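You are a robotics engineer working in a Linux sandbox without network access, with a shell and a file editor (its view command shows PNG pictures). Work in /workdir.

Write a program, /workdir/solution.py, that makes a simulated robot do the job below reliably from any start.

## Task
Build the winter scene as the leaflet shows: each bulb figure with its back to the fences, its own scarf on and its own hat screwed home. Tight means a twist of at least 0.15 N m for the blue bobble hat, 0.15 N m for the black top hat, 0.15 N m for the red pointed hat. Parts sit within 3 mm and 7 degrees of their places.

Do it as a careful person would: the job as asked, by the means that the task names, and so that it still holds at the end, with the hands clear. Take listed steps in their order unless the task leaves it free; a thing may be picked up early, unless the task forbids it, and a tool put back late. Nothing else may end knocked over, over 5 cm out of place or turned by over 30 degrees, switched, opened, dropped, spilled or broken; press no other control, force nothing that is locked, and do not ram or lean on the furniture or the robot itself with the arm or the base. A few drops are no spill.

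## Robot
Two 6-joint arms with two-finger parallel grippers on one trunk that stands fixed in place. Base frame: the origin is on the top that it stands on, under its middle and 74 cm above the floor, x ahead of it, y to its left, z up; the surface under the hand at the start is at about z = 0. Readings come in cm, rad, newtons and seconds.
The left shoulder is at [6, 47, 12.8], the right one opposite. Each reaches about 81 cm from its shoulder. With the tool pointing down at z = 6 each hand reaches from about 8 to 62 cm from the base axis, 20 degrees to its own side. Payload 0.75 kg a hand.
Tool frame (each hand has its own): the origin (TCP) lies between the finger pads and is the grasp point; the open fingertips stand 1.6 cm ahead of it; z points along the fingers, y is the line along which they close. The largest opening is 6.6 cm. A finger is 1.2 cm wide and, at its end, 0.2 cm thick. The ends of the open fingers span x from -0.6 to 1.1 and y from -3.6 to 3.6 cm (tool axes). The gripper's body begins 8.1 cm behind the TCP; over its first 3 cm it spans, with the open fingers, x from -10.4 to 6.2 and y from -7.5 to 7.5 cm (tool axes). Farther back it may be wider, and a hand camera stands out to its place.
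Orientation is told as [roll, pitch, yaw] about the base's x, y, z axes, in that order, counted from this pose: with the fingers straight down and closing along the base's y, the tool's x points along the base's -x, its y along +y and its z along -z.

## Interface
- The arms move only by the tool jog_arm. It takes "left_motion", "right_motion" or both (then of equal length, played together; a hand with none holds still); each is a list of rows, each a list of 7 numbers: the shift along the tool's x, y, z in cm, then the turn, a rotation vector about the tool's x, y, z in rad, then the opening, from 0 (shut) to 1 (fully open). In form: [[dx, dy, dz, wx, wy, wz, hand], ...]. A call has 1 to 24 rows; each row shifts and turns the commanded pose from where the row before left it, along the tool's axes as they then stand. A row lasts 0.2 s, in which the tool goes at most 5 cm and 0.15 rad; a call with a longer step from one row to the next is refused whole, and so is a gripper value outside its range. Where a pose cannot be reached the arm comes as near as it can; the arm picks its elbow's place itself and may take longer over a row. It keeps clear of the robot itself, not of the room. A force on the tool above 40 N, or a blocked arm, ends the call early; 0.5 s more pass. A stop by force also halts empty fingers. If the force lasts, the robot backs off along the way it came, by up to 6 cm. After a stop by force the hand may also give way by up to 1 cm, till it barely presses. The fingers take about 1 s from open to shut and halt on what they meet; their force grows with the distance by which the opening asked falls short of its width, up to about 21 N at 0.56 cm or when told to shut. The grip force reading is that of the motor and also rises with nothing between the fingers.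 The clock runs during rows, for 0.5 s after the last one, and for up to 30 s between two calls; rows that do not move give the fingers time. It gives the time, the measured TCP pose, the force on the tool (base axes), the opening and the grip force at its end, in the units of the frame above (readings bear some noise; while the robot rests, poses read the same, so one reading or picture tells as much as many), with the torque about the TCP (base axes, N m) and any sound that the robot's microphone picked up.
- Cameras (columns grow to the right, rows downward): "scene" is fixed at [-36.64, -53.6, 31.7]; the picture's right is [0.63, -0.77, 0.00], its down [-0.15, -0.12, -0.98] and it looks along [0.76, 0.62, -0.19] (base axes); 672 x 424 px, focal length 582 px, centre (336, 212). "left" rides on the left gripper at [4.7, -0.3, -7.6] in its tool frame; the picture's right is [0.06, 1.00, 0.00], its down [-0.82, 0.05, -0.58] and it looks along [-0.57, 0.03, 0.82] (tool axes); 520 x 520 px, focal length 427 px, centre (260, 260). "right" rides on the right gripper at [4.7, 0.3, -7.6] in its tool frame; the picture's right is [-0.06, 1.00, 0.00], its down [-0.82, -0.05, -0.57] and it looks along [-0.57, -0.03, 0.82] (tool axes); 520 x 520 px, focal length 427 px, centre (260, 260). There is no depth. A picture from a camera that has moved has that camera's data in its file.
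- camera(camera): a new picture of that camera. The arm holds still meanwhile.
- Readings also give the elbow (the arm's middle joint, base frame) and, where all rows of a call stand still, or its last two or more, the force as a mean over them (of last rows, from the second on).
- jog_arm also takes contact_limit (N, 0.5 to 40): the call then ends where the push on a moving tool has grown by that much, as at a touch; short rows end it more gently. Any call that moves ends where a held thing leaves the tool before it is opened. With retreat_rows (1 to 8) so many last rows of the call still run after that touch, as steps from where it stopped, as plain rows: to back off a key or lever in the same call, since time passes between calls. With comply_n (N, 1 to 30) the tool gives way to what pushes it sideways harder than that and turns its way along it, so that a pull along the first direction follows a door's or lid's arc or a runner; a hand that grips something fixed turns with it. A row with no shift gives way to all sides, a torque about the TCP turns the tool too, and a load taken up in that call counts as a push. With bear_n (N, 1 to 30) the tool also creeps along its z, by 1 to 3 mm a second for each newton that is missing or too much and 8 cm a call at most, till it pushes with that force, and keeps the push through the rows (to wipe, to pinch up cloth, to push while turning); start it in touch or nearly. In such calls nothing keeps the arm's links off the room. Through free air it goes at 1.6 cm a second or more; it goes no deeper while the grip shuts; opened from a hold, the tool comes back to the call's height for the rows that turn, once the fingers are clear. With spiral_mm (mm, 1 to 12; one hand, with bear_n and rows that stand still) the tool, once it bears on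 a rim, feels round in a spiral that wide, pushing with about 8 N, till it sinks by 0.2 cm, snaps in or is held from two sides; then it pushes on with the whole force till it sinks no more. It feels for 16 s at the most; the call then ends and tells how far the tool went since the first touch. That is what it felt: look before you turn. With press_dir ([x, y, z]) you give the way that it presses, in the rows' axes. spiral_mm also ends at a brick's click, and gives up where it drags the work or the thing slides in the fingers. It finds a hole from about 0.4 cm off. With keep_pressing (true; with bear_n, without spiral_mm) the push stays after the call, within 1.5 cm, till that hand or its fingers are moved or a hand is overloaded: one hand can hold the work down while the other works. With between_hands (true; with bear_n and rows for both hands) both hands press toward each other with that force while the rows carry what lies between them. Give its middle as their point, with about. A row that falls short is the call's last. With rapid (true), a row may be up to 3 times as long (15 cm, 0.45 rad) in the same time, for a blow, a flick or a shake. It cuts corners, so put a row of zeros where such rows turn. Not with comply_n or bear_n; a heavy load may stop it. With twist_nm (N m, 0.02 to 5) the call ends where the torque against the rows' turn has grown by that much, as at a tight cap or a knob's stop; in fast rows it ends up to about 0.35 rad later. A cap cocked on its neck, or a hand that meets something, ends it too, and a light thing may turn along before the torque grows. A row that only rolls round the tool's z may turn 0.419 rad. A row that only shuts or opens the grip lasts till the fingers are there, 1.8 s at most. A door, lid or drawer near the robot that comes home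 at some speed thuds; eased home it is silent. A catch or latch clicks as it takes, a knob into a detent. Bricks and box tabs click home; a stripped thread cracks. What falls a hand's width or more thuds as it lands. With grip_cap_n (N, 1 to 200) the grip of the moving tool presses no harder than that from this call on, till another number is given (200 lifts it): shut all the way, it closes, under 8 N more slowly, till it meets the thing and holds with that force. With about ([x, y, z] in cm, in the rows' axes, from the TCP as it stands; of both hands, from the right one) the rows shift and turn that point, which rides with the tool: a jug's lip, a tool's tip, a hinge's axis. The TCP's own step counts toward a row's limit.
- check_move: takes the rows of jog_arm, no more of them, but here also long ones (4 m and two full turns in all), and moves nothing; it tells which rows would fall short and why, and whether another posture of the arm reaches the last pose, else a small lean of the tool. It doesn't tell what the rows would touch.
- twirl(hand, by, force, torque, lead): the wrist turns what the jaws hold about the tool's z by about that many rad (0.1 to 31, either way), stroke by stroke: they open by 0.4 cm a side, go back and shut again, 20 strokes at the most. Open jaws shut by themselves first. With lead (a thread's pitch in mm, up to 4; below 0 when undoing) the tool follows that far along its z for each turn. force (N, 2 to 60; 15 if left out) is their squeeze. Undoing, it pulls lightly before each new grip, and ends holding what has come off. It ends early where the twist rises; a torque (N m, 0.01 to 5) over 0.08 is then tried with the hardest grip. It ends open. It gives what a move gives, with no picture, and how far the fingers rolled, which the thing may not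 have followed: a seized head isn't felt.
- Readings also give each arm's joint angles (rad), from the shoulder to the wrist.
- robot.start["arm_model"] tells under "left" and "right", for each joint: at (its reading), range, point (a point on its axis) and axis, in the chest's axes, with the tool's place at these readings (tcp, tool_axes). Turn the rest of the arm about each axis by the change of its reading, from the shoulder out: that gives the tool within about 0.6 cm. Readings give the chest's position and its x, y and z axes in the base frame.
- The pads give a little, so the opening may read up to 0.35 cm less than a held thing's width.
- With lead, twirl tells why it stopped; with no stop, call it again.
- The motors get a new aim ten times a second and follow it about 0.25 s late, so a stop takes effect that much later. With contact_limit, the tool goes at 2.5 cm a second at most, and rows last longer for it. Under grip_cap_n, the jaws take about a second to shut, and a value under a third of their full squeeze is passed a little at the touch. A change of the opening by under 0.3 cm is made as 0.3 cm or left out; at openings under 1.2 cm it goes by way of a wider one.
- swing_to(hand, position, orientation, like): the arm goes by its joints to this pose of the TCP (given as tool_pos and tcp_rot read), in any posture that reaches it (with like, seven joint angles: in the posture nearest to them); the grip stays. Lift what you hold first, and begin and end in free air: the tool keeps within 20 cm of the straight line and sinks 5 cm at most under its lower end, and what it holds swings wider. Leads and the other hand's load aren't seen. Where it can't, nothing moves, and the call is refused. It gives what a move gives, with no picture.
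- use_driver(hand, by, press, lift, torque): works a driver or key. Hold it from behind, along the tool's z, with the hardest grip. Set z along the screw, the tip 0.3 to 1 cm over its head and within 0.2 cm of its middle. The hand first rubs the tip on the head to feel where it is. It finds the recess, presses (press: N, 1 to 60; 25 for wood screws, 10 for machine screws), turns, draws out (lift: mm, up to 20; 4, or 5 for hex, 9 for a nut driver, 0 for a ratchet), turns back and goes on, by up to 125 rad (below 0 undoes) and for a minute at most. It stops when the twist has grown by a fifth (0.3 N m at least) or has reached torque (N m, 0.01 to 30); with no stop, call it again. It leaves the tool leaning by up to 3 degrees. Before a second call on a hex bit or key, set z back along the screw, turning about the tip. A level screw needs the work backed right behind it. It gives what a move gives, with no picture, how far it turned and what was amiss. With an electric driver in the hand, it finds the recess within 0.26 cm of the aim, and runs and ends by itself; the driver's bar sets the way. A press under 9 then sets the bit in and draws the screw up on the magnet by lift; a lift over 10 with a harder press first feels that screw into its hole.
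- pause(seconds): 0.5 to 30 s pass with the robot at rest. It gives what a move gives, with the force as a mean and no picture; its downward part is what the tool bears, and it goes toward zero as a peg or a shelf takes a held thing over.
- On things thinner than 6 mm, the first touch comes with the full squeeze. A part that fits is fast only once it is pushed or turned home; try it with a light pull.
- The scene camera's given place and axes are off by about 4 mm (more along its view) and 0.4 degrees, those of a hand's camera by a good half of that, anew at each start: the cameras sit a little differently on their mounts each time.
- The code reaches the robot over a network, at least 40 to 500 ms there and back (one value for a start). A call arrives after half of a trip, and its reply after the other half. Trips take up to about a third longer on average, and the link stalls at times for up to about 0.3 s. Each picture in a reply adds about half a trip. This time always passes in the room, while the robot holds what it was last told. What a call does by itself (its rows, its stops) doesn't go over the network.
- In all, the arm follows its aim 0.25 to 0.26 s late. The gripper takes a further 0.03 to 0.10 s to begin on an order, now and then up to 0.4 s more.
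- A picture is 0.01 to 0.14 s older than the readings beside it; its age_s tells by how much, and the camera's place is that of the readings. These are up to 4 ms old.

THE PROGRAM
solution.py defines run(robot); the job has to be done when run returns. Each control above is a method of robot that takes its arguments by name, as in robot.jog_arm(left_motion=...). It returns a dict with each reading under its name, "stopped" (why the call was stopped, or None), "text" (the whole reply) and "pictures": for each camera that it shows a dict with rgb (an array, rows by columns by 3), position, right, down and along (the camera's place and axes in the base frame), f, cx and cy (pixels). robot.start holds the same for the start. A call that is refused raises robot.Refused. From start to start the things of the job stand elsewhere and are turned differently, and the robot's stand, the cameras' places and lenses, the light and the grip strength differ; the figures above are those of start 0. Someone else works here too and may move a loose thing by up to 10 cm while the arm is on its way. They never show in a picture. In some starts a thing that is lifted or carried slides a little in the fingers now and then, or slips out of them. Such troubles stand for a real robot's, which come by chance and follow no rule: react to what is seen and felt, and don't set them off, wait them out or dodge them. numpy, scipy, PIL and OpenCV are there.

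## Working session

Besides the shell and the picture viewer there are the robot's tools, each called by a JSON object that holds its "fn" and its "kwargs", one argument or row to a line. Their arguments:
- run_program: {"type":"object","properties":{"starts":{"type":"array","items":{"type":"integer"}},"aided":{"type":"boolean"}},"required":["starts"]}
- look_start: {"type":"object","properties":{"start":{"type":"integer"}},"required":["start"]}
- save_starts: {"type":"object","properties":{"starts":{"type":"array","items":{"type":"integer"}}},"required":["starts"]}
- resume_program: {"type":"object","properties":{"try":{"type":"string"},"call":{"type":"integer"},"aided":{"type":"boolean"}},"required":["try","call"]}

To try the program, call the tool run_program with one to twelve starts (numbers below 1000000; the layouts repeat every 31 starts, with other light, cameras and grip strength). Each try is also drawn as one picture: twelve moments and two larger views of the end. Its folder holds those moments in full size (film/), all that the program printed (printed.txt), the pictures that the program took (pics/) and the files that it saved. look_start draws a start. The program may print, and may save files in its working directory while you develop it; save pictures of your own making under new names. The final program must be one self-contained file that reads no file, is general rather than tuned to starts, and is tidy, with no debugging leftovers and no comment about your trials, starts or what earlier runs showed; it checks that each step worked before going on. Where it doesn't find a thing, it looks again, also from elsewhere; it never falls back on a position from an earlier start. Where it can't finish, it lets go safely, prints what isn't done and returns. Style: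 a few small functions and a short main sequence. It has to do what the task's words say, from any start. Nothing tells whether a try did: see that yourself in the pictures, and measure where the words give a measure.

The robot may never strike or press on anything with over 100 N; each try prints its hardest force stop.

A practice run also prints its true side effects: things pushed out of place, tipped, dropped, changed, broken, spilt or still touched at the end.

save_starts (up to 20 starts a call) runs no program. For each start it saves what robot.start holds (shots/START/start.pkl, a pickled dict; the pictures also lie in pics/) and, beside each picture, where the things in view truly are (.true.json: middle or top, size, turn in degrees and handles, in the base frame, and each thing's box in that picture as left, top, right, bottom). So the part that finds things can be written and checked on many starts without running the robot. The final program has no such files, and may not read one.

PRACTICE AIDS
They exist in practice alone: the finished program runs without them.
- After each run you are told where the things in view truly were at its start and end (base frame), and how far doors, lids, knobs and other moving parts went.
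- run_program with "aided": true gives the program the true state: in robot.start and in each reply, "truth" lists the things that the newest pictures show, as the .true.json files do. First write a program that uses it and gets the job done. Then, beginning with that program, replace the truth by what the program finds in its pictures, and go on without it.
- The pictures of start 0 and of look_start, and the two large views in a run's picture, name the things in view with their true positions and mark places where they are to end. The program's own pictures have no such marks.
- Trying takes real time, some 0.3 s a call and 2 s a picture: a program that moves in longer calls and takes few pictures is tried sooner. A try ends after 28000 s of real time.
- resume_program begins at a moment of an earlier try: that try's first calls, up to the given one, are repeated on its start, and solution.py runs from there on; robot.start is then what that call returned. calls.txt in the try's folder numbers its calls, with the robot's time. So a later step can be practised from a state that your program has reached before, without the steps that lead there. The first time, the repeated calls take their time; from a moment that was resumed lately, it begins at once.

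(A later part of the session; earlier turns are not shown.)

```bash
cd /workdir && ls && wc -l src/*.py && cat runs/042_start52/out.txt | tail -40
```

```text
_c.py
_p1.py
_q1.py
_r1.py
build.sh
cal
ctx.sh
data
dev.py
ed.py
exp
keep_grip
mont.py
old
pics
rep.sh
rl.py
runs
shots
solution.py
src
start0
tab.py
tab2.py
v
   173 src/a_geom.py
   187 src/b_shapes.py
    99 src/c_models.py
   147 src/d_arm.py
   268 src/e_view.py
   166 src/f_move.py
   230 src/g_find.py
   184 src/h_job.py
   233 src/j_plan.py
   200 src/k_see.py
   255 src/l_hands.py
    75 src/z_main.py
  2217 total
                                                             ~~~~^^^^^^^
  File "solution.py", line 2210, in run
    survey(scene)
    ~~~~~~^^^^^^^
  File "solution.py", line 2270, in g
    try:r=f(*a,**k)
          ~^^^^^^^^
  File "solution.py", line 1761, in survey
    views = calibrate_arms(scene) + look_over(scene, TABLE_POINTS)
            ~~~~~~~~~~~~~~^^^^^^^
  File "solution.py", line 2270, in g
    try:r=f(*a,**k)
          ~^^^^^^^^
  File "solution.py", line 1715, in calibrate_arms
    plaque.pose, _ = calibrate(scene.arms, sightings, plaque.pose)
                     ~~~~~~~~~^^^^^^^^^^^^^^^^^^^^^^^^^^^^^^^^^^^^
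  File "solution.py", line 2272, in g
    if after:after(r,m,*a,**k)
             ~~~~~^^^^^^^^^^^^
  File "solution.py", line 2285, in <lambda>
    wrapf('calibrate',lambda r,m,*a:ST.update(miss=r[1].max()) or (r[1].max()>10 and P('calmiss',r[1].round(0))))
                                                   ~~~~~~~~^^
    return umr_maximum(a, axis, None, out, keepdims, initial, where)
ValueError: zero-size array to reduction operation maximum which has no identity

    7  final penguin [  5.83 -30.77   0.16] tilt 0 yaw 106.0
    7  final snowman [ -5.24 -23.56   0.16] tilt 0 yaw -164.0
    7  final elf [-10.1  -37.98   0.16] tilt 0 yaw 106.0
    7  final yellow scarf [-1.54 37.02 -5.4 ] tilt 0 yaw -0.0
    7  final red scarf [-5.47 22.25 -5.4 ] tilt 0 yaw -0.0
    7  final purple scarf [-17.01  29.63  -5.4 ] tilt 0 yaw -0.0
    7  final bobble hat [-7.38 28.37 -9.24] tilt 0 yaw -0.0
    7  final top hat [-26.95  30.75  -9.27] tilt 0 yaw -0.0
    7  final pointed hat [-26.43  15.7  -10.94] tilt 109 yaw 0.0
    7  final left fence [ 15.26 -28.4    0.1 ] tilt 0 yaw -74.0
    7  final right fence [  5.86 -28.4    0.1 ] tilt 0 yaw -74.0
    7  final left tree [ 15.78 -27.4    0.1 ] tilt 0 yaw -0.0
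    7  final right tree [ -9.22 -27.4    0.1 ] tilt 0 yaw -0.0
    7  VERDICT ['penguin 31.32 t0 y106', 'snowman 24.14 t0 y-164', 'elf 39.30 t0 y106', 'yellow scarf 37.44 t0 y0', 'red scarf 23.54 t0 y0', 'purple scarf 34.59 t0 y0', 'bobble hat 30.74 t0 y0', 'top hat 41.93 t0 y0', 'pointed hat 32.63 t109 y0', 'left fence 32.24 t0 y-74', 'right fence 28.99 t0 y-74', 'left tree 31.62 t0 y0', 'right tree 28.91 t0 y0'] cpu6 real15
```

```bash
cd /workdir && cat rep.sh && ./rep.sh 042 200 30
```

```text
#!/bin/bash
for d in runs/$1_start*; do echo "--- $d blocked:$(grep -c BLOCKED $d/out.txt)"; grep -E 'Trying|Stopped|VERDICT|!!|NOT HOME|NO VIEW|straighten|Not done|Traceback|Error' $d/out.txt | grep -v "MOVED pale" | uniq | cut -c1-${2:-200} | head -${3:-12}; done
--- runs/042_start107 blocked:1
 2459  VERDICT OK cpu288 real1768
--- runs/042_start40 blocked:2
 2119  VERDICT OK cpu263 real1609
--- runs/042_start41 blocked:1
  666   NOT HOME d[0.1  0.12 0.3 ] t0.4 y-0.1 [0.2 2.2 4. ] 5.58
Trying again: the fingers have missed the pointed hat.
 1825   !!  [' row 1 (row 1: joint 3 at its end (1 is at the shoulder); short by 2.1 cm and 0.105 rad)'] [(array([ 0.67,  0.96,  0.28,  0.57,  1.85, -1.2 ]), array([44., -3., 17.]), array([26.4, 21.1,
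 1826   !!  [' row 1 (row 1: joint 3 at its end (1 is at the shoulder); short by 1.1 cm and 0.052 rad)'] [(array([ 0.67,  0.97,  0.26,  0.59,  1.84, -1.2 ]), array([44., -2., 18.]), array([22.8, 17.8,
 1828   !! stopped in row 4 (right hand): the force on the tool passed its limit at 40 N (the readings are from [] [(array([ 0.67,  0.98,  0.26,  0.63,  2.02, -1.07]), array([41., -5., 17.]), array([4
Trying again: the right arm was stopped on its way.
 1852  !!  ['heard: thud'] [(array([ 0.04, -0.54,  1.87,  0.05,  1.46,  0.04]), array([32., 45., 30.]), array([ 3.7, -2.5,  3.3]))] 
 1856  !! stopped in row 16 (right hand): the force on the tool passed its limit at 40 N (the readings are fro [] [(array([ 0.48,  0.81,  0.26, -0.03,  2.13,  0.12]), array([ 52., -23.,  24.]), array(
 1877   !! stopped in row 5 (right hand): the force on the tool passed its limit at 40 N (the readings are from [] [(array([ 0.5 ,  0.86,  0.22,  0.11,  2.14, -0.19]), array([ 51., -20.,  22.]), array
Stopped: the right arm was stopped on its way.
Not done: right fence, left tree, right tree.
 1886  VERDICT ['right fence 9.38 t0 y0', 'left tree 23.71 t0 y0', 'right tree 26.12 t0 y0'] cpu212 real1398
--- runs/042_start42 blocked:1
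  743   NOT HOME d[-0.05  0.15  1.48] t0.6 y-0.1 [2.8 9.5 2.1] 5.54
  774   NOT HOME d[0.   0.1  0.84] t0.5 y-0.3 [ 5.1 12.1  0.6] 5.54
  801   NOT HOME d[-0.08  0.19  1.35] t0.9 y-0.1 [1.1 5.3 3. ] 5.54
 1029   NOT HOME d[-0.18 -0.15  0.73] t0.8 y0.3 [4.  5.3 1.9] 5.45
 1054   NOT HOME d[-0.22 -0.1   1.35] t0.8 y0.0 [5.  6.8 2.6] 5.45
 1080   NOT HOME d[-0.11 -0.33  0.94] t0.3 y0.4 [-0.3 -0.5 -1. ] 5.45
 1107   NOT HOME d[-0.07 -0.06  1.19] t0.2 y0.3 [5.8 9.9 1.3] 5.45
 2539  VERDICT ['left tree 0.44 t5 y0'] cpu264 real1775
--- runs/042_start48 blocked:0
  345   !!  [" row 17 (row 17: the arm would meet the robot's body; short by 1.2 cm and 0.017 rad)"] [(array([-1.13, -0.5 ,  1.71,  0.28,  2.09, -2.81]), array([17., 59., 34.]), array([ 1.8,  0.5, -4.
Trying again: the fingers have missed the pointed hat.
 2088  VERDICT OK cpu229 real1487
--- runs/042_start52 blocked:0
Traceback (most recent call last):
ValueError: zero-size array to reduction operation maximum which has no identity
    7  VERDICT ['penguin 31.32 t0 y106', 'snowman 24.14 t0 y-164', 'elf 39.30 t0 y106', 'yellow scarf 37.44 t0 y0', 'red scarf 23.54 t0 y0', 'purple scarf 34.59 t0 y0', 'bobble hat 30.74 t0 y0', 'top 
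--- runs/042_start57 blocked:0
  871   NOT HOME d[-0.04  0.1   0.37] t0.2 y-0.1 [ 3.1 13.7  1.1] 5.66
  902   NOT HOME d[-0.03  0.08  0.82] t0.4 y-0.0 [ 3.  12.6  0.8] 5.66
  933   NOT HOME d[ 0.06 -0.09  0.59] t0.6 y-0.2 [1.5 3.8 3.2] 5.66
  959   NOT HOME d[-0.17 -0.36  1.35] t0.4 y-0.4 [ 4.4 12.9  1. ] 5.66
 2374  VERDICT OK cpu238 real1645
--- runs/042_start97 blocked:2
 2468  VERDICT OK cpu269 real1733
```

```bash
cd /workdir && cat src/k_see.py
```

```text
# ---------------------------------------------------------------- looking about

PLAQUE_GUESSES = ((32, 5, 0), (28, -10, 0), (28, 20, 0))
TABLE_POINTS = ((26, -12), (26, -32), (46, -32), (46, -12), (44, 6), (24, 6), (26, 26), (26, 46), (48, 46), (48, 26))


def calibrate_arms(scene):
    """Finds the plaque and, from its looks from many sides, the errors of both arms. Returns the views."""
    plaque, sightings, views, odd = scene.plaque, [], [], False
    for k in range(48):
        wanting = [arm for arm in scene.arms if sum(view.arm is arm for view, *_ in sightings) < 8]
        if not wanting:
            break
        arm, own = wanting[0], [view for view in views if view.arm is wanting[0]]
        if not views or views[-1].arm is not arm:
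            park(scene, scene.other(arm))
        target, distances = (PLAQUE_GUESSES[k % 3], (38,)) if plaque.pose is None else (plaque.pose[:3, 3], (32, 38))
        view = look(scene, arm, target, distances, (65, 50, 75)[k % 3] * DEG, own, [plaque])
        views += [view] if view else []
        fit = view and sight_plaque(view, plaque.pose)
        if fit:
            sightings.append((view, inv(view.pose) @ fit.pose, fit.information))
            plaque.pose, misses = calibrate(scene.arms, sightings, fit.pose)
            if misses.max() > 15:  # once, the sighting is bad; twice running, the plaque has been moved
                sightings = sightings[-1:] if odd else sightings[:-1]
                plaque.pose, _ = calibrate(scene.arms, sightings, plaque.pose)
            odd = misses.max() > 15 and not odd
    else:
        raise Trouble("the plaque is not found")
    for view in views:
        view.place()
    for arm in scene.arms:
        arm.table_colour = table_colour([view for view, *_ in sightings if view.arm is arm], plaque.pose)
    return views


def look_at(scene, points, distances, slope, earlier=(), without=(), floor=13.0):
    """A list with a picture of the points by an empty hand: the nearer one, till it has had its turns."""
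    def cost(arm):
        return length(arm.chain.shoulder - np.atleast_2d(points)[0]) + 25 * max(sum(view.arm is arm for view in earlier) - 2, 0)

    for arm in sorted(scene.arms, key=cost):
        mate = scene.other(arm)
        for make_way in () if arm.load else (False,) if mate.load else (False, True):
            if make_way:
                park(scene, mate)
            view = look(scene, arm, points, distances, slope * DEG, earlier, without, floor)
            if view:
                return [view]
    return []


def look_over(scene, spots):
    """Two pictures of each of these spots on the table."""
    views = []
    for x, y in spots:
        first = look_at(scene, (x, y, 3), (34, 40), 70, (), scene.things)
        views += first + look_at(scene, (x, y, 3), (34, 40), 50, first, scene.things)
    return views


def find_in(scene, thing, views, near):
    """Finds the thing in the views, first near a point and then anywhere; returns whether it is found."""
    fit = find(thing, views, scene.pieces(), near, 18)
    if fit.merit < SURE + 0.05:
        fit = max(fit, find(thing, views, scene.pieces()), key=lambda fit: fit.merit)
    return thing.adopt(fit)


def survey(scene):
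    """Looks over the whole table and finds what is on it, the most striking things first."""
    views = calibrate_arms(scene) + look_over(scene, TABLE_POINTS)
    views += [view for y in (-8, 18) for view in look_at(scene, (58, y, 8), (46,), 35)]
    (penguin, snowman, elf), scarves, (bobble_hat, top_hat, pointed_hat), fences, trees = scene.steps
    scene.ground, scene.furniture = Ground(views), []
    found = [thing.middle for thing in scarves if thing.adopt(find(thing, views, scene.pieces()))]
    scene.furniture = scene.ground.furniture(views, np.median(found or [(30, -20, 0)], 0))
    for thing in (bobble_hat, pointed_hat, *trees, elf, snowman, penguin, top_hat, *fences):
        _, board_pose = scene.furniture[0 if thing.snug else 1]
        find_in(scene, thing, views, board_pose[:3, 3])


def follow_plaque(scene):
    """Looks whether the plaque has been moved, and notes where it then lies."""
    plaque, views = scene.plaque, []
    for _ in range(5):
        new = look_at(scene, carry(plaque.pose, PLAQUE.rim[::12] + 0.2 * UP), (38, 45), 65, views, [plaque])
        fit = new and sight_plaque(new[0], plaque.pose, scene.pieces([plaque]))
        if fit:
            flat = fit_outline(PLAQUE, flattened(fit.pose), new, doubt(0.05, 1, 0.0005, 0.01), scene.pieces([plaque])).pose
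            if length(carry(flat, PLAQUE.rim) - carry(plaque.pose, PLAQUE.rim)).max() > 0.5:
                scene.move_base(plaque, flat)
            return
        views += new
    raise Trouble("the plaque is not seen")


def inspect(scene, thing):
    """Looks closely at a thing, at a figure till its face shows; returns whether it is about where it was thought to be."""
    views, others, there = [], scene.pieces([thing]), False
    for count in range(1, 7):
        points = carry(thing.pose, thing.shape.points[::len(thing.shape.points) // 10])
        views += look_at(scene, points, (24, 30, 37), 45, views, [thing, thing.base, *scene.riders(thing)])
        if count > 1 and views:
            fit = find_near(thing, views, others)
            if fit.merit < SURE + 0.2 and thing.middle[2] < 7:
                fit = max(fit, find(thing, views, others, thing.middle, 3.5), key=lambda fit: fit.merit)
            there = thing.adopt(fit)
            faceless = thing.shape.marks and lean(thing.pose) < 45 * DEG and not thing.face_seen
            if (fit.merit > SURE or count > 3) and not (there and faceless):
                break
    return there


def locate(scene, thing):
    """Makes sure where a thing is; one that is gone is sought near where it was, then all over the table."""
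    if thing.pose is not None and inspect(scene, thing):
        return
    thing.lose()
    for near in (None,) if thing.last_seen is None else (thing.last_seen, None):
        views = look_over(scene, TABLE_POINTS if near is None else near[:2] + grid((-5, 5), (-5, 5)))
        if thing.adopt(find(thing, views, scene.pieces(), near, 16)) and inspect(scene, thing):
            return
        thing.lose()
    raise Trouble(f"the {thing.name} is not found")


def last_look(scene, arm, thing):
    """Corrects the thing's pose by what the hand sees that is about to take it. One picture tells nothing of distance."""
    view, others = scene.picture(arm), scene.pieces([thing])
    across = axes_along(thing.middle - view.eye)[:, :2]
    guesses = [shift(*across @ step) @ thing.pose for step in grid(*[(0, -0.45, 0.45)] * 2)]
    fits = [fit_outline(thing.shape, T, [view], doubt(0.01, 0.1), others, (12, 8, 5, 3)) for T in guesses]
    masked = masks_for(thing, thing.pose, [view], others)
    for fit in fits:
        fit.likeness = likeness(thing.shape, fit.pose[None], masked)[0]
    moves = [(carry(fit.pose, thing.shape.middle) - thing.middle) @ across for fit in fits]
    fit, move = max(zip(fits, moves), key=lambda pair: pair[0].support + pair[0].likeness - 0.3 * pair[1] @ pair[1])
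    if fit.likeness < 0.05 and fit.support < 0.4:
        raise Trouble(f"the {thing.name} is no longer where it was")
    thing.pose = shift(*across @ move) @ thing.pose
    return fit


def lined_up(scene, base, views, others, focus):
    """Finds where the plaque or a figure now stands, and returns the views corrected so that each has it just there."""
    upright = doubt(0.02, 0.3, 0.0005, 0.01) if base is scene.plaque else doubt(0.01, 0.15, 0.004, 0.02)
    fit = fit_outline(base.shape, base.pose, views, upright, others, (9, 7, 5, 3, 3))
    if not fit.good(30, 0.3):
        raise Trouble(f"the {base.name} is no longer where it was")
    scene.move_base(base, fit.pose)
    fits = [fit_outline(base.shape, base.pose, [view], doubt(0.25 * DEG, 0.1), others, (5, 3, 2, 2), focus=focus) for view in views]
    return [view.moved(base.pose @ inv(fit.pose)) for view, fit in zip(views, fits)]


def fit_load(arm, views, others, turn, move):
    """The fit of what the arm holds, which may have slid by about this much; it is truest at the tips."""
    shape, guess = arm.load.shape, arm.tool @ arm.grip
    masked = [(view, view.unexplained(view.robot[1:3])) for view in views]
    fit = max((fit_outline(shape, guess, views, doubt(2 * turn, 2 * move), others, (9, 7, 5, 4, 3, 2), start)
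               for start in poses_near(shape, guess, masked, turn, move)), key=lambda fit: fit.count)
    fit.pose = fit_outline(shape, fit.pose, views, doubt(0.15, 0.3, 0.004), others, (4, 3, 2, 2),
                           focus=carry(fit.pose, arm.load.tips)).pose
    return fit


def sight_load(scene, arm, base=None):
    """Measures how the held thing lies in the fingers, as seen against the base that it is to go into or onto."""
    thing, T, views = arm.load, arm.tool @ arm.grip, []
    points = np.r_[carry(T, thing.shape.points[::len(thing.shape.points) // 12]), [T[:3, 3] - UP] * 6]
    for turn, move in ((0.1, 0.4), (0.3, 1.0)):
        for _ in range(2):
            views += look_at(scene, points, (19, 24, 30, 38), 28, views, [thing, base], 7.5)
        arm.check_load()
        seen = views + [scene.picture(arm)]
        if base:
            seen = lined_up(scene, base, seen, scene.pieces([scene.plaque, base]) + [(thing.shape, T)], carry(T, thing.tips) - UP)
        seen = [view.moved(arm.tool @ inv(view.tools[arm])) for view in seen]
        fit = fit_load(arm, seen, scene.pieces([scene.plaque]), turn, move)
        if fit.good(50, 0.38):
            arm.grip = inv(arm.tool) @ fit.pose
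            return
    raise Unseen(f"the {thing.name} is not seen well in the fingers")


def review(scene):
    """Looks over what has been placed; what is in doubt no longer counts as placed."""
    follow_plaque(scene)
    views = []
    for x in (-8, 8, -8, 8):
        views += look_at(scene, carry(scene.plaque.pose, (x, 0, 7)), (32, 38), 45, views, scene.things)
    for thing in scene.things:
        if thing.placed:
            thing.settle()
    for thing in scene.things:
        if thing.placed and not scene.covered(thing):
            fit = find_near(thing, views, scene.pieces([thing]))
            thing.placed = fit.merit > SURE and thing.in_place(fit.pose)
```

```bash
cd /workdir && cat src/h_job.py src/z_main.py
```

```text
# ---------------------------------------------------------------- the job

ANY_TURN = tuple(range(0, 360, 15))
PAD = 0.8  # how far ahead of the TCP the fingers meet a thing
SURE = 0.75  # the merit of a fit that leaves no doubt
PITCH = 0.36 / (2 * np.pi)  # how far a hat goes down for each rad


@dataclass(frozen=True)
class Pinch:
    """A place where the fingers may take a thing, across its axis."""
    point: tuple
    width: float
    firm: bool = True  # if not, it only serves to get the thing out of a corner
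    pad: float = PAD

    def grip(self, azimuth=0.0, pitch=0.0):
        """The thing's pose in the tool's frame."""
        return inv(pose(hand_axes(azimuth, pitch), self.point) @ shift(z=-self.pad))


@dataclass(eq=False)
class Thing:
    """A part of the scene. Its angles are in degrees."""
    name: str
    shape: Shape
    base: "Thing" = None  # what it goes into or onto
    spot: tuple = (0, 0, 0)  # where it is put, in the base's frame
    fits: tuple = ANY_TURN  # the turns that it may have there
    depth: float = 1.1  # how far it goes down into or over its base
    thread: float = 0.0  # how much farther it is screwed
    tips: tuple = ((0, 0, 0.3),)  # the points that meet the base first
    pinches: tuple = ()  # best first
    stands: bool = True  # whether it can be stood on the table
    turns: tuple = (0,)  # turns that look different
    tilts: tuple = ()  # tilts at which it may lie about
    least_merit: float = 0.56  # of a fit that is believed
    pose: np.ndarray = None
    last_seen: np.ndarray = None
    face_seen: bool = False
    placed: bool = False
    caught: bool = False  # whether its thread may have taken, so that its base would be lifted with it
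    turned: float = 0.0  # how far it has been screwed on, in rad
    tight: bool = False
    tries: int = 0
    troubles: int = 0

    @property
    def middle(self):
        return carry(self.pose, self.shape.middle)

    @property
    def snug(self):
        """Whether it goes into a close hole, rather than loosely over a figure."""
        return self.base.shape is PLAQUE

    @property
    def sunk(self):
        return np.clip(self.turned * PITCH, 0, self.thread)

    @property
    def done(self):
        return self.placed and (self.tight or not self.thread)

    def alike(self, T):
        """The poses that are as good as this one."""
        return [T @ pose(rot_z(turn * DEG)) for turn in self.fits]

    def places(self):
        return self.alike(self.base.pose @ shift(*self.spot) @ shift(z=-self.sunk))

    def width_in(self, grip):
        pad = carry(inv(grip), PAD * UP)
        return min(self.pinches, key=lambda pinch: length(pinch.point - pad)).width

    def jaws_for(self, grip):
        return min(self.width_in(grip) + 1.8, OPENING)

    def nearest_place(self, T):
        return min(self.places(), key=lambda place: abs(heading(inv(place) @ T)))

    def in_place(self, T):
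        """Whether it sits in its place when it has this pose, as nearly as pictures can tell."""
        if not self.base.placed:
            return False
        off = inv(self.nearest_place(T)) @ T
        aside, above = length(carry(off, self.shape.middle)[:2]), off[2, 3]
        upright = lean(off) < (5 if self.snug else 6) * DEG
        return bool(aside < 0.5 and abs(above) < 0.45 and upright and abs(heading(off)) < 30 * DEG)

    def settle(self):
        """Notes that it sits in its place, which then tells its pose better than pictures do."""
        self.pose, self.placed = self.nearest_place(self.pose), True

    def lose(self):
        """Notes that it is no longer where it was."""
        self.last_seen = self.last_seen if self.pose is None else self.middle
        self.pose, self.placed, self.face_seen = None, False, False

    def adopt(self, fit):
        """Takes the fit's pose if it is likely enough; returns whether it is."""
        if fit.merit < self.least_merit:
            return False
        self.face_seen = fit.face_seen or self.face_seen and length(step_between(self.pose, fit.pose)[:3]) < 30 * DEG
        self.pose = fit.pose
        return True


def leaflet_steps(plaque):
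    """The parts, step by step as the leaflet has them; the figures face the plaque's -y, away from the fences."""
    cap, ball = Pinch((0, 0, 10.2), 2.5), Pinch((0, 0, 4.4), 6.0, False)
    figures = [Thing(name, shape, plaque, (*pocket, 0.7), (0,), pinches=(cap, ball), turns=(0, 180, 90, 270), tilts=(104,))
               for name, shape, pocket in zip(("penguin", "snowman", "elf"), (PENGUIN, SNOWMAN, ELF), PLAQUE.POCKETS)]
    rims = Pinch((0, 0, 0.75), 5.55), Pinch((0, 0, 1.05), 5.55)
    scarves = [Thing(f"{paint} scarf", scarf(paint), figure, (0, 0, 6.2), depth=5.3, pinches=rims)
               for paint, figure in zip(("yellow", "red", "purple"), figures)]
    crown, bobble = Pinch((0, 0, 1.6), 3.35), Pinch((0, 0, 5.6), 1.1, False, 1.25)
    kinds = (("bobble", BOBBLE_HAT, (crown,), 100), ("top", TOP_HAT, (crown,), 97), ("pointed", POINTED_HAT, (crown, bobble), 108))
    hats = [Thing(f"{name} hat", shape, figure, (0, 0, 10.08), depth=1.4, thread=0.72, pinches=pinches, tilts=(tilt,))
            for (name, shape, pinches, tilt), figure in zip(kinds, figures)]
    sides = (("left", -1), ("right", 1))
    rails = Pinch((0, 0, 5.15), 0.72), *(Pinch((x, 0, 4.95), 0.72) for x in (-1.4, 1.4, -3.1, 3.1))
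    fences = [Thing(f"{name} fence", FENCE, plaque, (4.7 * side, 5, 0.7), (0, 180), tips=((-3, 0, 0.3), (3, 0, 0.3)),
                    pinches=rails, stands=False, turns=ANY_TURN[:12], tilts=(90,), least_merit=0.45) for name, side in sides]
    tiers = Pinch((0, 0, 7.7), 2.25), Pinch((0, 0, 3.45), 3.85)
    trees = [Thing(f"{name} tree", TREE, plaque, (12.5 * side, 4, 0.7), pinches=tiers, stands=False, tilts=(75, 102))
             for name, side in sides]
    return [figures, scarves, hats, fences, trees]


class Scene:
    """What is known of the arms and of the things on the table."""

    def __init__(self, robot):
        self.link = Link(robot)
        self.arms = [Arm(self.link, side) for side in ("left", "right")]
        self.plaque = Thing("plaque", PLAQUE, fits=(0,), pinches=(Pinch((0, -5.62, 1.85), 2.7),), placed=True)
        self.steps = leaflet_steps(self.plaque)
        self.things = [thing for step in self.steps for thing in step]
        self.furniture, self.ground = [(UNSEEN, np.eye(4))], None

    def other(self, arm):
        return self.arms[arm is self.arms[0]]

    def riders(self, base):
        return [thing for thing in self.things if thing.base is base and thing.placed]

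    def covered(self, thing):
        """Whether a scarf or a hat has been put on over it."""
        later = self.things[self.things.index(thing) + 1:]
        return any(t.base in (thing, thing.base) and not t.snug and (t.placed or t.caught) for t in later)

    def move_base(self, base, T):
        """Notes a thing's new pose; what sits on it has gone along."""
        for rider in self.riders(base):
            self.move_base(rider, T @ inv(base.pose) @ rider.pose)
        base.pose = T

    def pieces(self, without=()):
        """The shapes and poses of what stands on the table."""
        left_out = [*without, *(arm.load for arm in self.arms)]
        return self.furniture + [(t.shape, t.pose) for t in (self.plaque, *self.things) if t.pose is not None and t not in left_out]

    def around(self, thing):
        """What a hand has to keep clear of while it handles the thing."""
        return [(TRUNK, np.eye(4))] + self.pieces([thing])

    def obstacles(self, arm):
        mate = self.other(arm)
        return self.around(None) + [piece for q in (mate.q, *mate.booked) for piece in mate.pieces(q)]

    def screens(self, arm, without=()):
        """What may hide things from this arm's camera."""
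        mate = self.other(arm)
        return [p for p in self.pieces(without) if p[0] is not UNSEEN] + mate.pieces()[:5 if mate.load in without else None]

    def picture(self, arm):
        view = arm.picture()
        bases = [(ARM_BASE, shift(*a.chain.shoulder[:2])) for a in self.arms]
        view.robot = self.other(arm).pieces()[:5] + arm.pieces()[3:5] + bases
        view.tools = {a: a.tool for a in self.arms}
        return view


# ---------------------------------------------------------------- main sequence

def advance(scene, thing):
    """Brings a thing one move nearer to being done; returns whether it had to be touched."""
    locate(scene, thing)
    if thing.in_place(thing.pose):
        thing.settle()
        if thing.done:
            return False
        screw_home(scene, thing)
    elif thing.caught:
        straighten(scene, thing)
    else:
        moves = plan_moves(scene, thing)
        pick_up(scene, thing, moves[0])
        if len(moves) > 1:
            hand_over(scene, *moves)
        (put_in if moves[-1].last else set_down)(scene, moves[-1].arm, moves[-1].end)
    return True


def free_hands(scene):
    """Sets down what the hands hold and draws both arms back."""
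    for arm in scene.arms:
        with suppress(Trouble):
            if arm.load:
                put_away(scene, arm)
    for arm in scene.arms:
        with suppress(Trouble):
            park(scene, arm)


def next_thing(scene):
    """Of the earliest step that is not finished, the part that has given the least trouble."""
    for step in scene.steps:
        undone = [thing for thing in step if not thing.done]
        if undone:
            return min(undone, key=lambda thing: thing.troubles)
    return None


def build(scene):
    """Works through the leaflet's steps in their order, and looks the work over at the end and after any trouble."""
    touched = False
    while touched or next_thing(scene):
        thing = next_thing(scene)
        if not thing:
            review(scene)
            touched = False
        elif thing.troubles > 5 or thing.tries > 14:
            return
        else:
            thing.tries += 1
            try:
                touched |= advance(scene, thing)
            except Trouble as trouble:
                print(f"Trying again: {trouble}.")
                thing.troubles += 1
                free_hands(scene)
                review(scene)


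def run(robot):
    scene = Scene(robot)
    try:
        survey(scene)
        shift_plaque(scene)
        build(scene)
    except (Trouble, robot.Refused) as trouble:
        print(f"Stopped: {trouble}.")
    free_hands(scene)
    undone = [thing.name for thing in scene.things if not thing.done]
    print("Not done: " + ", ".join(undone) + "." if undone else "The winter scene is built.")
```

```bash
cd /workdir && head -c 3000 runs/042_start52/out.txt; ls runs/042_start52 runs/042_start52/*
```

```text
    7    calmiss [24.]
Traceback (most recent call last):
  File "solution.py", line 2352, in run
    try:resumed(robot,*RESUME) if 'RESUME' in globals() else _run(robot)
                                                             ~~~~^^^^^^^
  File "solution.py", line 2210, in run
    survey(scene)
    ~~~~~~^^^^^^^
  File "solution.py", line 2270, in g
    try:r=f(*a,**k)
          ~^^^^^^^^
  File "solution.py", line 1761, in survey
    views = calibrate_arms(scene) + look_over(scene, TABLE_POINTS)
            ~~~~~~~~~~~~~~^^^^^^^
  File "solution.py", line 2270, in g
    try:r=f(*a,**k)
          ~^^^^^^^^
  File "solution.py", line 1715, in calibrate_arms
    plaque.pose, _ = calibrate(scene.arms, sightings, plaque.pose)
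                     ~~~~~~~~~^^^^^^^^^^^^^^^^^^^^^^^^^^^^^^^^^^^^
  File "solution.py", line 2272, in g
    if after:after(r,m,*a,**k)
             ~~~~~^^^^^^^^^^^^
  File "solution.py", line 2285, in <lambda>
    wrapf('calibrate',lambda r,m,*a:ST.update(miss=r[1].max()) or (r[1].max()>10 and P('calmiss',r[1].round(0))))
                                                   ~~~~~~~~^^
ValueError: zero-size array to reduction operation maximum which has no identity

    7  final penguin [  5.83 -30.77   0.16] tilt 0 yaw 106.0
    7  final snowman [ -5.24 -23.56   0.16] tilt 0 yaw -164.0
    7  final elf [-10.1  -37.98   0.16] tilt 0 yaw 106.0
    7  final yellow scarf [-1.54 37.02 -5.4 ] tilt 0 yaw -0.0
    7  final red scarf [-5.47 22.25 -5.4 ] tilt 0 yaw -0.0
    7  final purple scarf [-17.01  29.63  -5.4 ] tilt 0 yaw -0.0
    7  final bobble hat [-7.38 28.37 -9.24] tilt 0 yaw -0.0
    7  final top hat [-26.95  30.75  -9.27] tilt 0 yaw -0.0
    7  final pointed hat [-26.43  15.7  -10.94] tilt 109 yaw 0.0
    7  final left fence [ 15.26 -28.4    0.1 ] tilt 0 yaw -74.0
    7  final right fence [  5.86 -28.4    0.1 ] tilt 0 yaw -74.0
    7  final left tree [ 15.78 -27.4    0.1 ] tilt 0 yaw -0.0
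    7  final right tree [ -9.22 -27.4    0.1 ] tilt 0 yaw -0.0
    7  VERDICT ['penguin 31.32 t0 y106', 'snowman 24.14 t0 y-164', 'elf 39.30 t0 y106', 'yellow scarf 37.44 t0 y0', 'red scarf 23.54 t0 y0', 'purple scarf 34.59 t0 y0', 'bobble hat 30.74 t0 y0', 'top hat 41.93 t0 y0', 'pointed hat 32.63 t109 y0', 'left fence 32.24 t0 y-74', 'right fence 28.99 t0 y-74', 'left tree 31.62 t0 y0', 'right tree 28.91 t0 y0'] cpu6 real15
runs/042_start52/calls.txt
runs/042_start52/film.png
runs/042_start52/log.pkl
runs/042_start52/out.txt
runs/042_start52/printed.txt
runs/042_start52/solution.py
runs/042_start52/start.pkl

runs/042_start52:
calls.txt
film
film.png
log.pkl
out.txt
pics
printed.txt
solution.py
start.pkl

runs/042_start52/film:
00_0s.png
01_0s.png
02_0s.png
03_5s.png
04_5s.png
05_5s.png
06_5s.png
07_5s.png
08_5s.png
09_8s.png
10_8s.png
11_8s.png

runs/042_start52/pics:
000_left.json
000_left.png
000_right.json
000_right.png
000_scene.json
000_scene.png
004_left.json
004_left.png
```

```bash
cd /workdir && cat src/d_arm.py && grep -n "def calibrate" -A48 src/e_view.py src/g_find.py src/f_move.py | head -120; grep -n "def sight_plaque" -A30 src/*.py
```

```text
# ---------------------------------------------------------------- arm

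OPENING = 6.6
FRICTION_LAG = np.array([0.3, 0.55, 0.6, 0.25, 0.25, 0.45]) * DEG
ERROR_SPREAD = np.r_[np.array([0.8, 0.3, 0.35, 3, 1.5, 3.5, 0.17, 0.17, 0.17]) * DEG, 0.17, 0.17, 0.17,
                     0.3 * DEG, 0.3 * DEG, 0.3, 0.3, 0.1]


class Link:
    """The robot, and its newest readings of both arms."""

    def __init__(self, robot):
        self.robot, self.start, self.reply = robot, robot.start, robot.start

    def call(self, control, **arguments):
        self.reply = getattr(self.robot, control)(**arguments)
        return self.reply


class Arm:
    """One arm. Its aim and readings are in the motors' terms; all other poses are true ones, that is, calibrated."""

    def __init__(self, link, side):
        self.link, self.side = link, side
        self.motors, self.chain = (Chain(link.start["arm_model"][side], np.array(link.start["chest position"]))
                                   for _ in range(2))
        self.mount = self.lens = inv(self.read_pose()) @ camera_pose(link.start["pictures"][side])
        self.errors = np.zeros(len(ERROR_SPREAD))
        self.sag, self.way = np.zeros(6), np.zeros(6)
        self.aim, self.opening = self.read_pose(), min(self.width, OPENING)
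        self.load = self.grip = self.table_colour = None
        self.booked = []  # postures that the other arm has to leave room for

    def read(self, name):
        return np.array(self.link.reply[f"{self.side}_{name}"])

    def read_pose(self):
        return pose(Rotation.from_euler("xyz", self.read("tcp_rot")).as_matrix() @ FINGERS_DOWN,
                    self.read("tool_pos"))

    @property
    def width(self):
        return float(self.read("grip_width"))

    @property
    def q(self):
        return self.motors.solve(self.read_pose())

    @property
    def tool(self):
        return self.chain.tool(self.q)

    def assume(self, errors):
        """Takes these joint offsets and errors of the camera's mount and of the arm's stand as true."""
        self.errors, self.chain.offsets, self.lens = errors, errors[:6], nudged(self.mount, errors[6:12])
        self.chain.stand = nudged(shift(*self.chain.shoulder), np.insert(errors[12:], 2, 0))

    def reach(self, T):
        """Joint angles for a tool pose, or None where the arm does not get there with ease."""
        q = self.chain.solve(T)
        return q if self.chain.slack(q) > 0.03 else None

    def pieces(self, q=None, width=None):
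        """The shapes and poses of the hand, the limbs and what the hand holds."""
        elbow, wrist, tool = self.chain.links(self.q if q is None else q)
        limbs = [(LIMB, pose(axes_along(b - a), a)) for a, b in ((self.chain.shoulder, elbow), (elbow, wrist))]
        load = [(self.load.shape, tool @ self.grip)] if self.load else []
        return hand_pieces(tool, self.width if width is None else width) + limbs + load

    def jog(self, steps, **options):
        """Plays steps of the aim (turn, shift); returns whether they all ran as asked."""
        for first in range(0, len(steps), 24):
            part = steps[first:first + 24]
            rows = [[*map(float, s[3:]), *map(float, s[:3]), self.opening / OPENING] for s in part]
            reply = self.link.call("jog_arm", **{f"{self.side}_motion": rows}, **options)
            for step in part:
                self.aim = nudged(self.aim, step)
            cut_short = reply["stopped"] or "out of reach" in reply["text"]
            if cut_short:
                self.forget_aim()
            self.check_load()
            if cut_short:
                return False
        return True

    def check_load(self):
        thing = self.load
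        if thing and (self.width < 0.55 * thing.width_in(self.grip) or "left the tool" in (self.link.reply["stopped"] or "")):
            thing.pose, self.load = self.tool @ self.grip, None
            thing.lose()
            raise Trouble(f"the {thing.name} has slipped out of the fingers")

    def forget_aim(self):
        self.aim = self.read_pose()
        self.sag, self.way = np.zeros(6), np.zeros(6)

    def steps_through(self, aims, pace):
        """Row steps that take the aim through these joint angles, none longer than the pace."""
        steps, here = [], self.aim
        start = self.motors.solve(here)
        for end in aims:
            for count in itertools.count(1):
                poses = [here] + [self.motors.tool(start + (end - start) * (k + 1) / count) for k in range(count)]
                leg = np.array([step_between(a, b) for a, b in zip(poses, poses[1:])])
                if length(leg[:, :3]).max() < 0.145 and length(leg[:, 3:]).max() < pace:
                    break
            steps += list(leg)
            start, here = end, poses[-1]
        return steps

    def aim_for(self, q):
        """The aim that holds the joints at q: it leads by what friction and weight take."""
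        return q + self.sag + self.way * FRICTION_LAG

    def follow(self, path, pace=3.5, still=0, **options):
        """Follows a path of joint angles."""
        before, aims = self.q, []
        for q in path:
            moving = np.abs(q - before) > 0.15 * DEG
            self.way = np.where(moving, np.sign(q - before), self.way)
            aims.append(self.aim_for(q))
            before = np.where(moving, q, before)
        return self.jog(self.steps_through(aims, pace) + [np.zeros(6)] * still, **options)

    def learn(self, share=0.7):
        """Notes how far the joints have come to rest from their aim, in free air."""
        self.sag += share * (self.motors.solve(self.aim) - self.aim_for(self.q))

    def relax(self):
        """Brings the aim back to where the arm is, so that it presses on nothing."""
        self.way = np.zeros(6)
        self.follow([self.q])

    def slide(self, offsets, **options):
        """Shifts the aim, a row for each of these offsets from where it is now; the hand keeps its direction."""
        steps = np.diff([np.zeros(3), *offsets], axis=0) @ self.aim[:3, :3]
        return self.jog([np.r_[0, 0, 0, step] for step in steps], **options)

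    def set_opening(self, width, **options):
        self.opening = float(np.clip(width, 0, OPENING))
        self.jog([np.zeros(6)], **options)

    def picture(self):
        shot = self.link.robot.camera(camera=self.side)["pictures"][self.side]
        return View(self, shot)
src/e_view.py:249:def calibrate(arms, sightings, plaque):
src/e_view.py-250-    """Fits the arms' errors and the plaque's pose to sightings: (view, plaque in camera axes, information)."""
src/e_view.py-251-    noise = np.linalg.inv(doubt(0.02 * DEG, 0.025))
src/e_view.py-252-    weights = [np.linalg.cholesky(np.linalg.inv(0.5 * np.linalg.inv(info + doubt(0.1, 2.0)) + noise)).T
src/e_view.py-253-               for *_, info in sightings]
src/e_view.py-254-    spread = np.tile(ERROR_SPREAD, len(arms))
src/e_view.py-255-
src/e_view.py-256-    def misses(x):
src/e_view.py-257-        for arm, errors in zip(arms, np.split(x[3:], len(arms))):
src/e_view.py-258-            arm.assume(errors)
src/e_view.py-259-        T = pose(rot_z(x[2]), (x[0], x[1], 0))
src/e_view.py-260-        for view, *_ in sightings:
src/e_view.py-261-            view.place()
src/e_view.py-262-        return np.concatenate([W @ step_between(view.pose @ seen, T) for (view, seen, _), W in zip(sightings, weights)]
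src/e_view.py-263-                              + [x[3:] / spread])
src/e_view.py-264-
src/e_view.py-265-    start = np.concatenate([plaque[:2, 3], [heading(plaque)]] + [arm.errors for arm in arms])
src/e_view.py-266-    x = least_squares(misses, start, x_scale=np.r_[1, 1, 0.03, spread], loss="soft_l1", f_scale=2.5, max_nfev=15).x
src/e_view.py-267-    each = length(misses(x)[:6 * len(sightings)].reshape(-1, 6))
src/e_view.py-268-    return pose(rot_z(x[2]), (x[0], x[1], 0)), each
src/e_view.py:231:def sight_plaque(view, near=None, others=()):
src/e_view.py-232-    """The plaque as this picture alone has it, looked for ever more widely; None if it is not seen."""
src/e_view.py-233-    loose = doubt(0.1, 2.0)
src/e_view.py-234-    for spread in (40,) if near is None else (0, 5, 40):
src/e_view.py-235-        guess = search_plaque(view, near if spread < 40 else None, spread) if spread else near
src/e_view.py-236-        fit = fit_outline(PLAQUE, guess, [view], loose, others, (9, 7, 5, 4, 3, 2, 2))
src/e_view.py-237-        if fit.good(35 if others else 60, 0.75):
src/e_view.py-238-            return fit
src/e_view.py-239-    return None
src/e_view.py-240-
src/e_view.py-241-
src/e_view.py-242-def table_colour(views, plaque):
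src/e_view.py-243-    """The colour of the table round the plaque, in these pictures."""
src/e_view.py-244-    around = carry(plaque, np.r_[grid(np.arange(-17, 18, 2), (-10, 10), (0,)), grid((-18, 18), np.arange(-8, 9, 2), (0,))])
src/e_view.py-245-    colours = np.concatenate([sample(v.image, v.pixels(around), 0)[sample(v.free, v.pixels(around), 0) > 0.9] for v in views])
src/e_view.py-246-    return np.median(colours[np.ptp(colours, axis=1) < 0.25 * colours.max(1)], 0)
src/e_view.py-247-
src/e_view.py-248-
src/e_view.py-249-def calibrate(arms, sightings, plaque):
src/e_view.py-250-    """Fits the arms' errors and the plaque's pose to sightings: (view, plaque in camera axes, information)."""
src/e_view.py-251-    noise = np.linalg.inv(doubt(0.02 * DEG, 0.025))
src/e_view.py-252-    weights = [np.linalg.cholesky(np.linalg.inv(0.5 * np.linalg.inv(info + doubt(0.1, 2.0)) + noise)).T
src/e_view.py-253-               for *_, info in sightings]
src/e_view.py-254-    spread = np.tile(ERROR_SPREAD, len(arms))
src/e_view.py-255-
src/e_view.py-256-    def misses(x):
src/e_view.py-257-        for arm, errors in zip(arms, np.split(x[3:], len(arms))):
src/e_view.py-258-            arm.assume(errors)
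src/e_view.py-259-        T = pose(rot_z(x[2]), (x[0], x[1], 0))
src/e_view.py-260-        for view, *_ in sightings:
src/e_view.py-261-            view.place()
```

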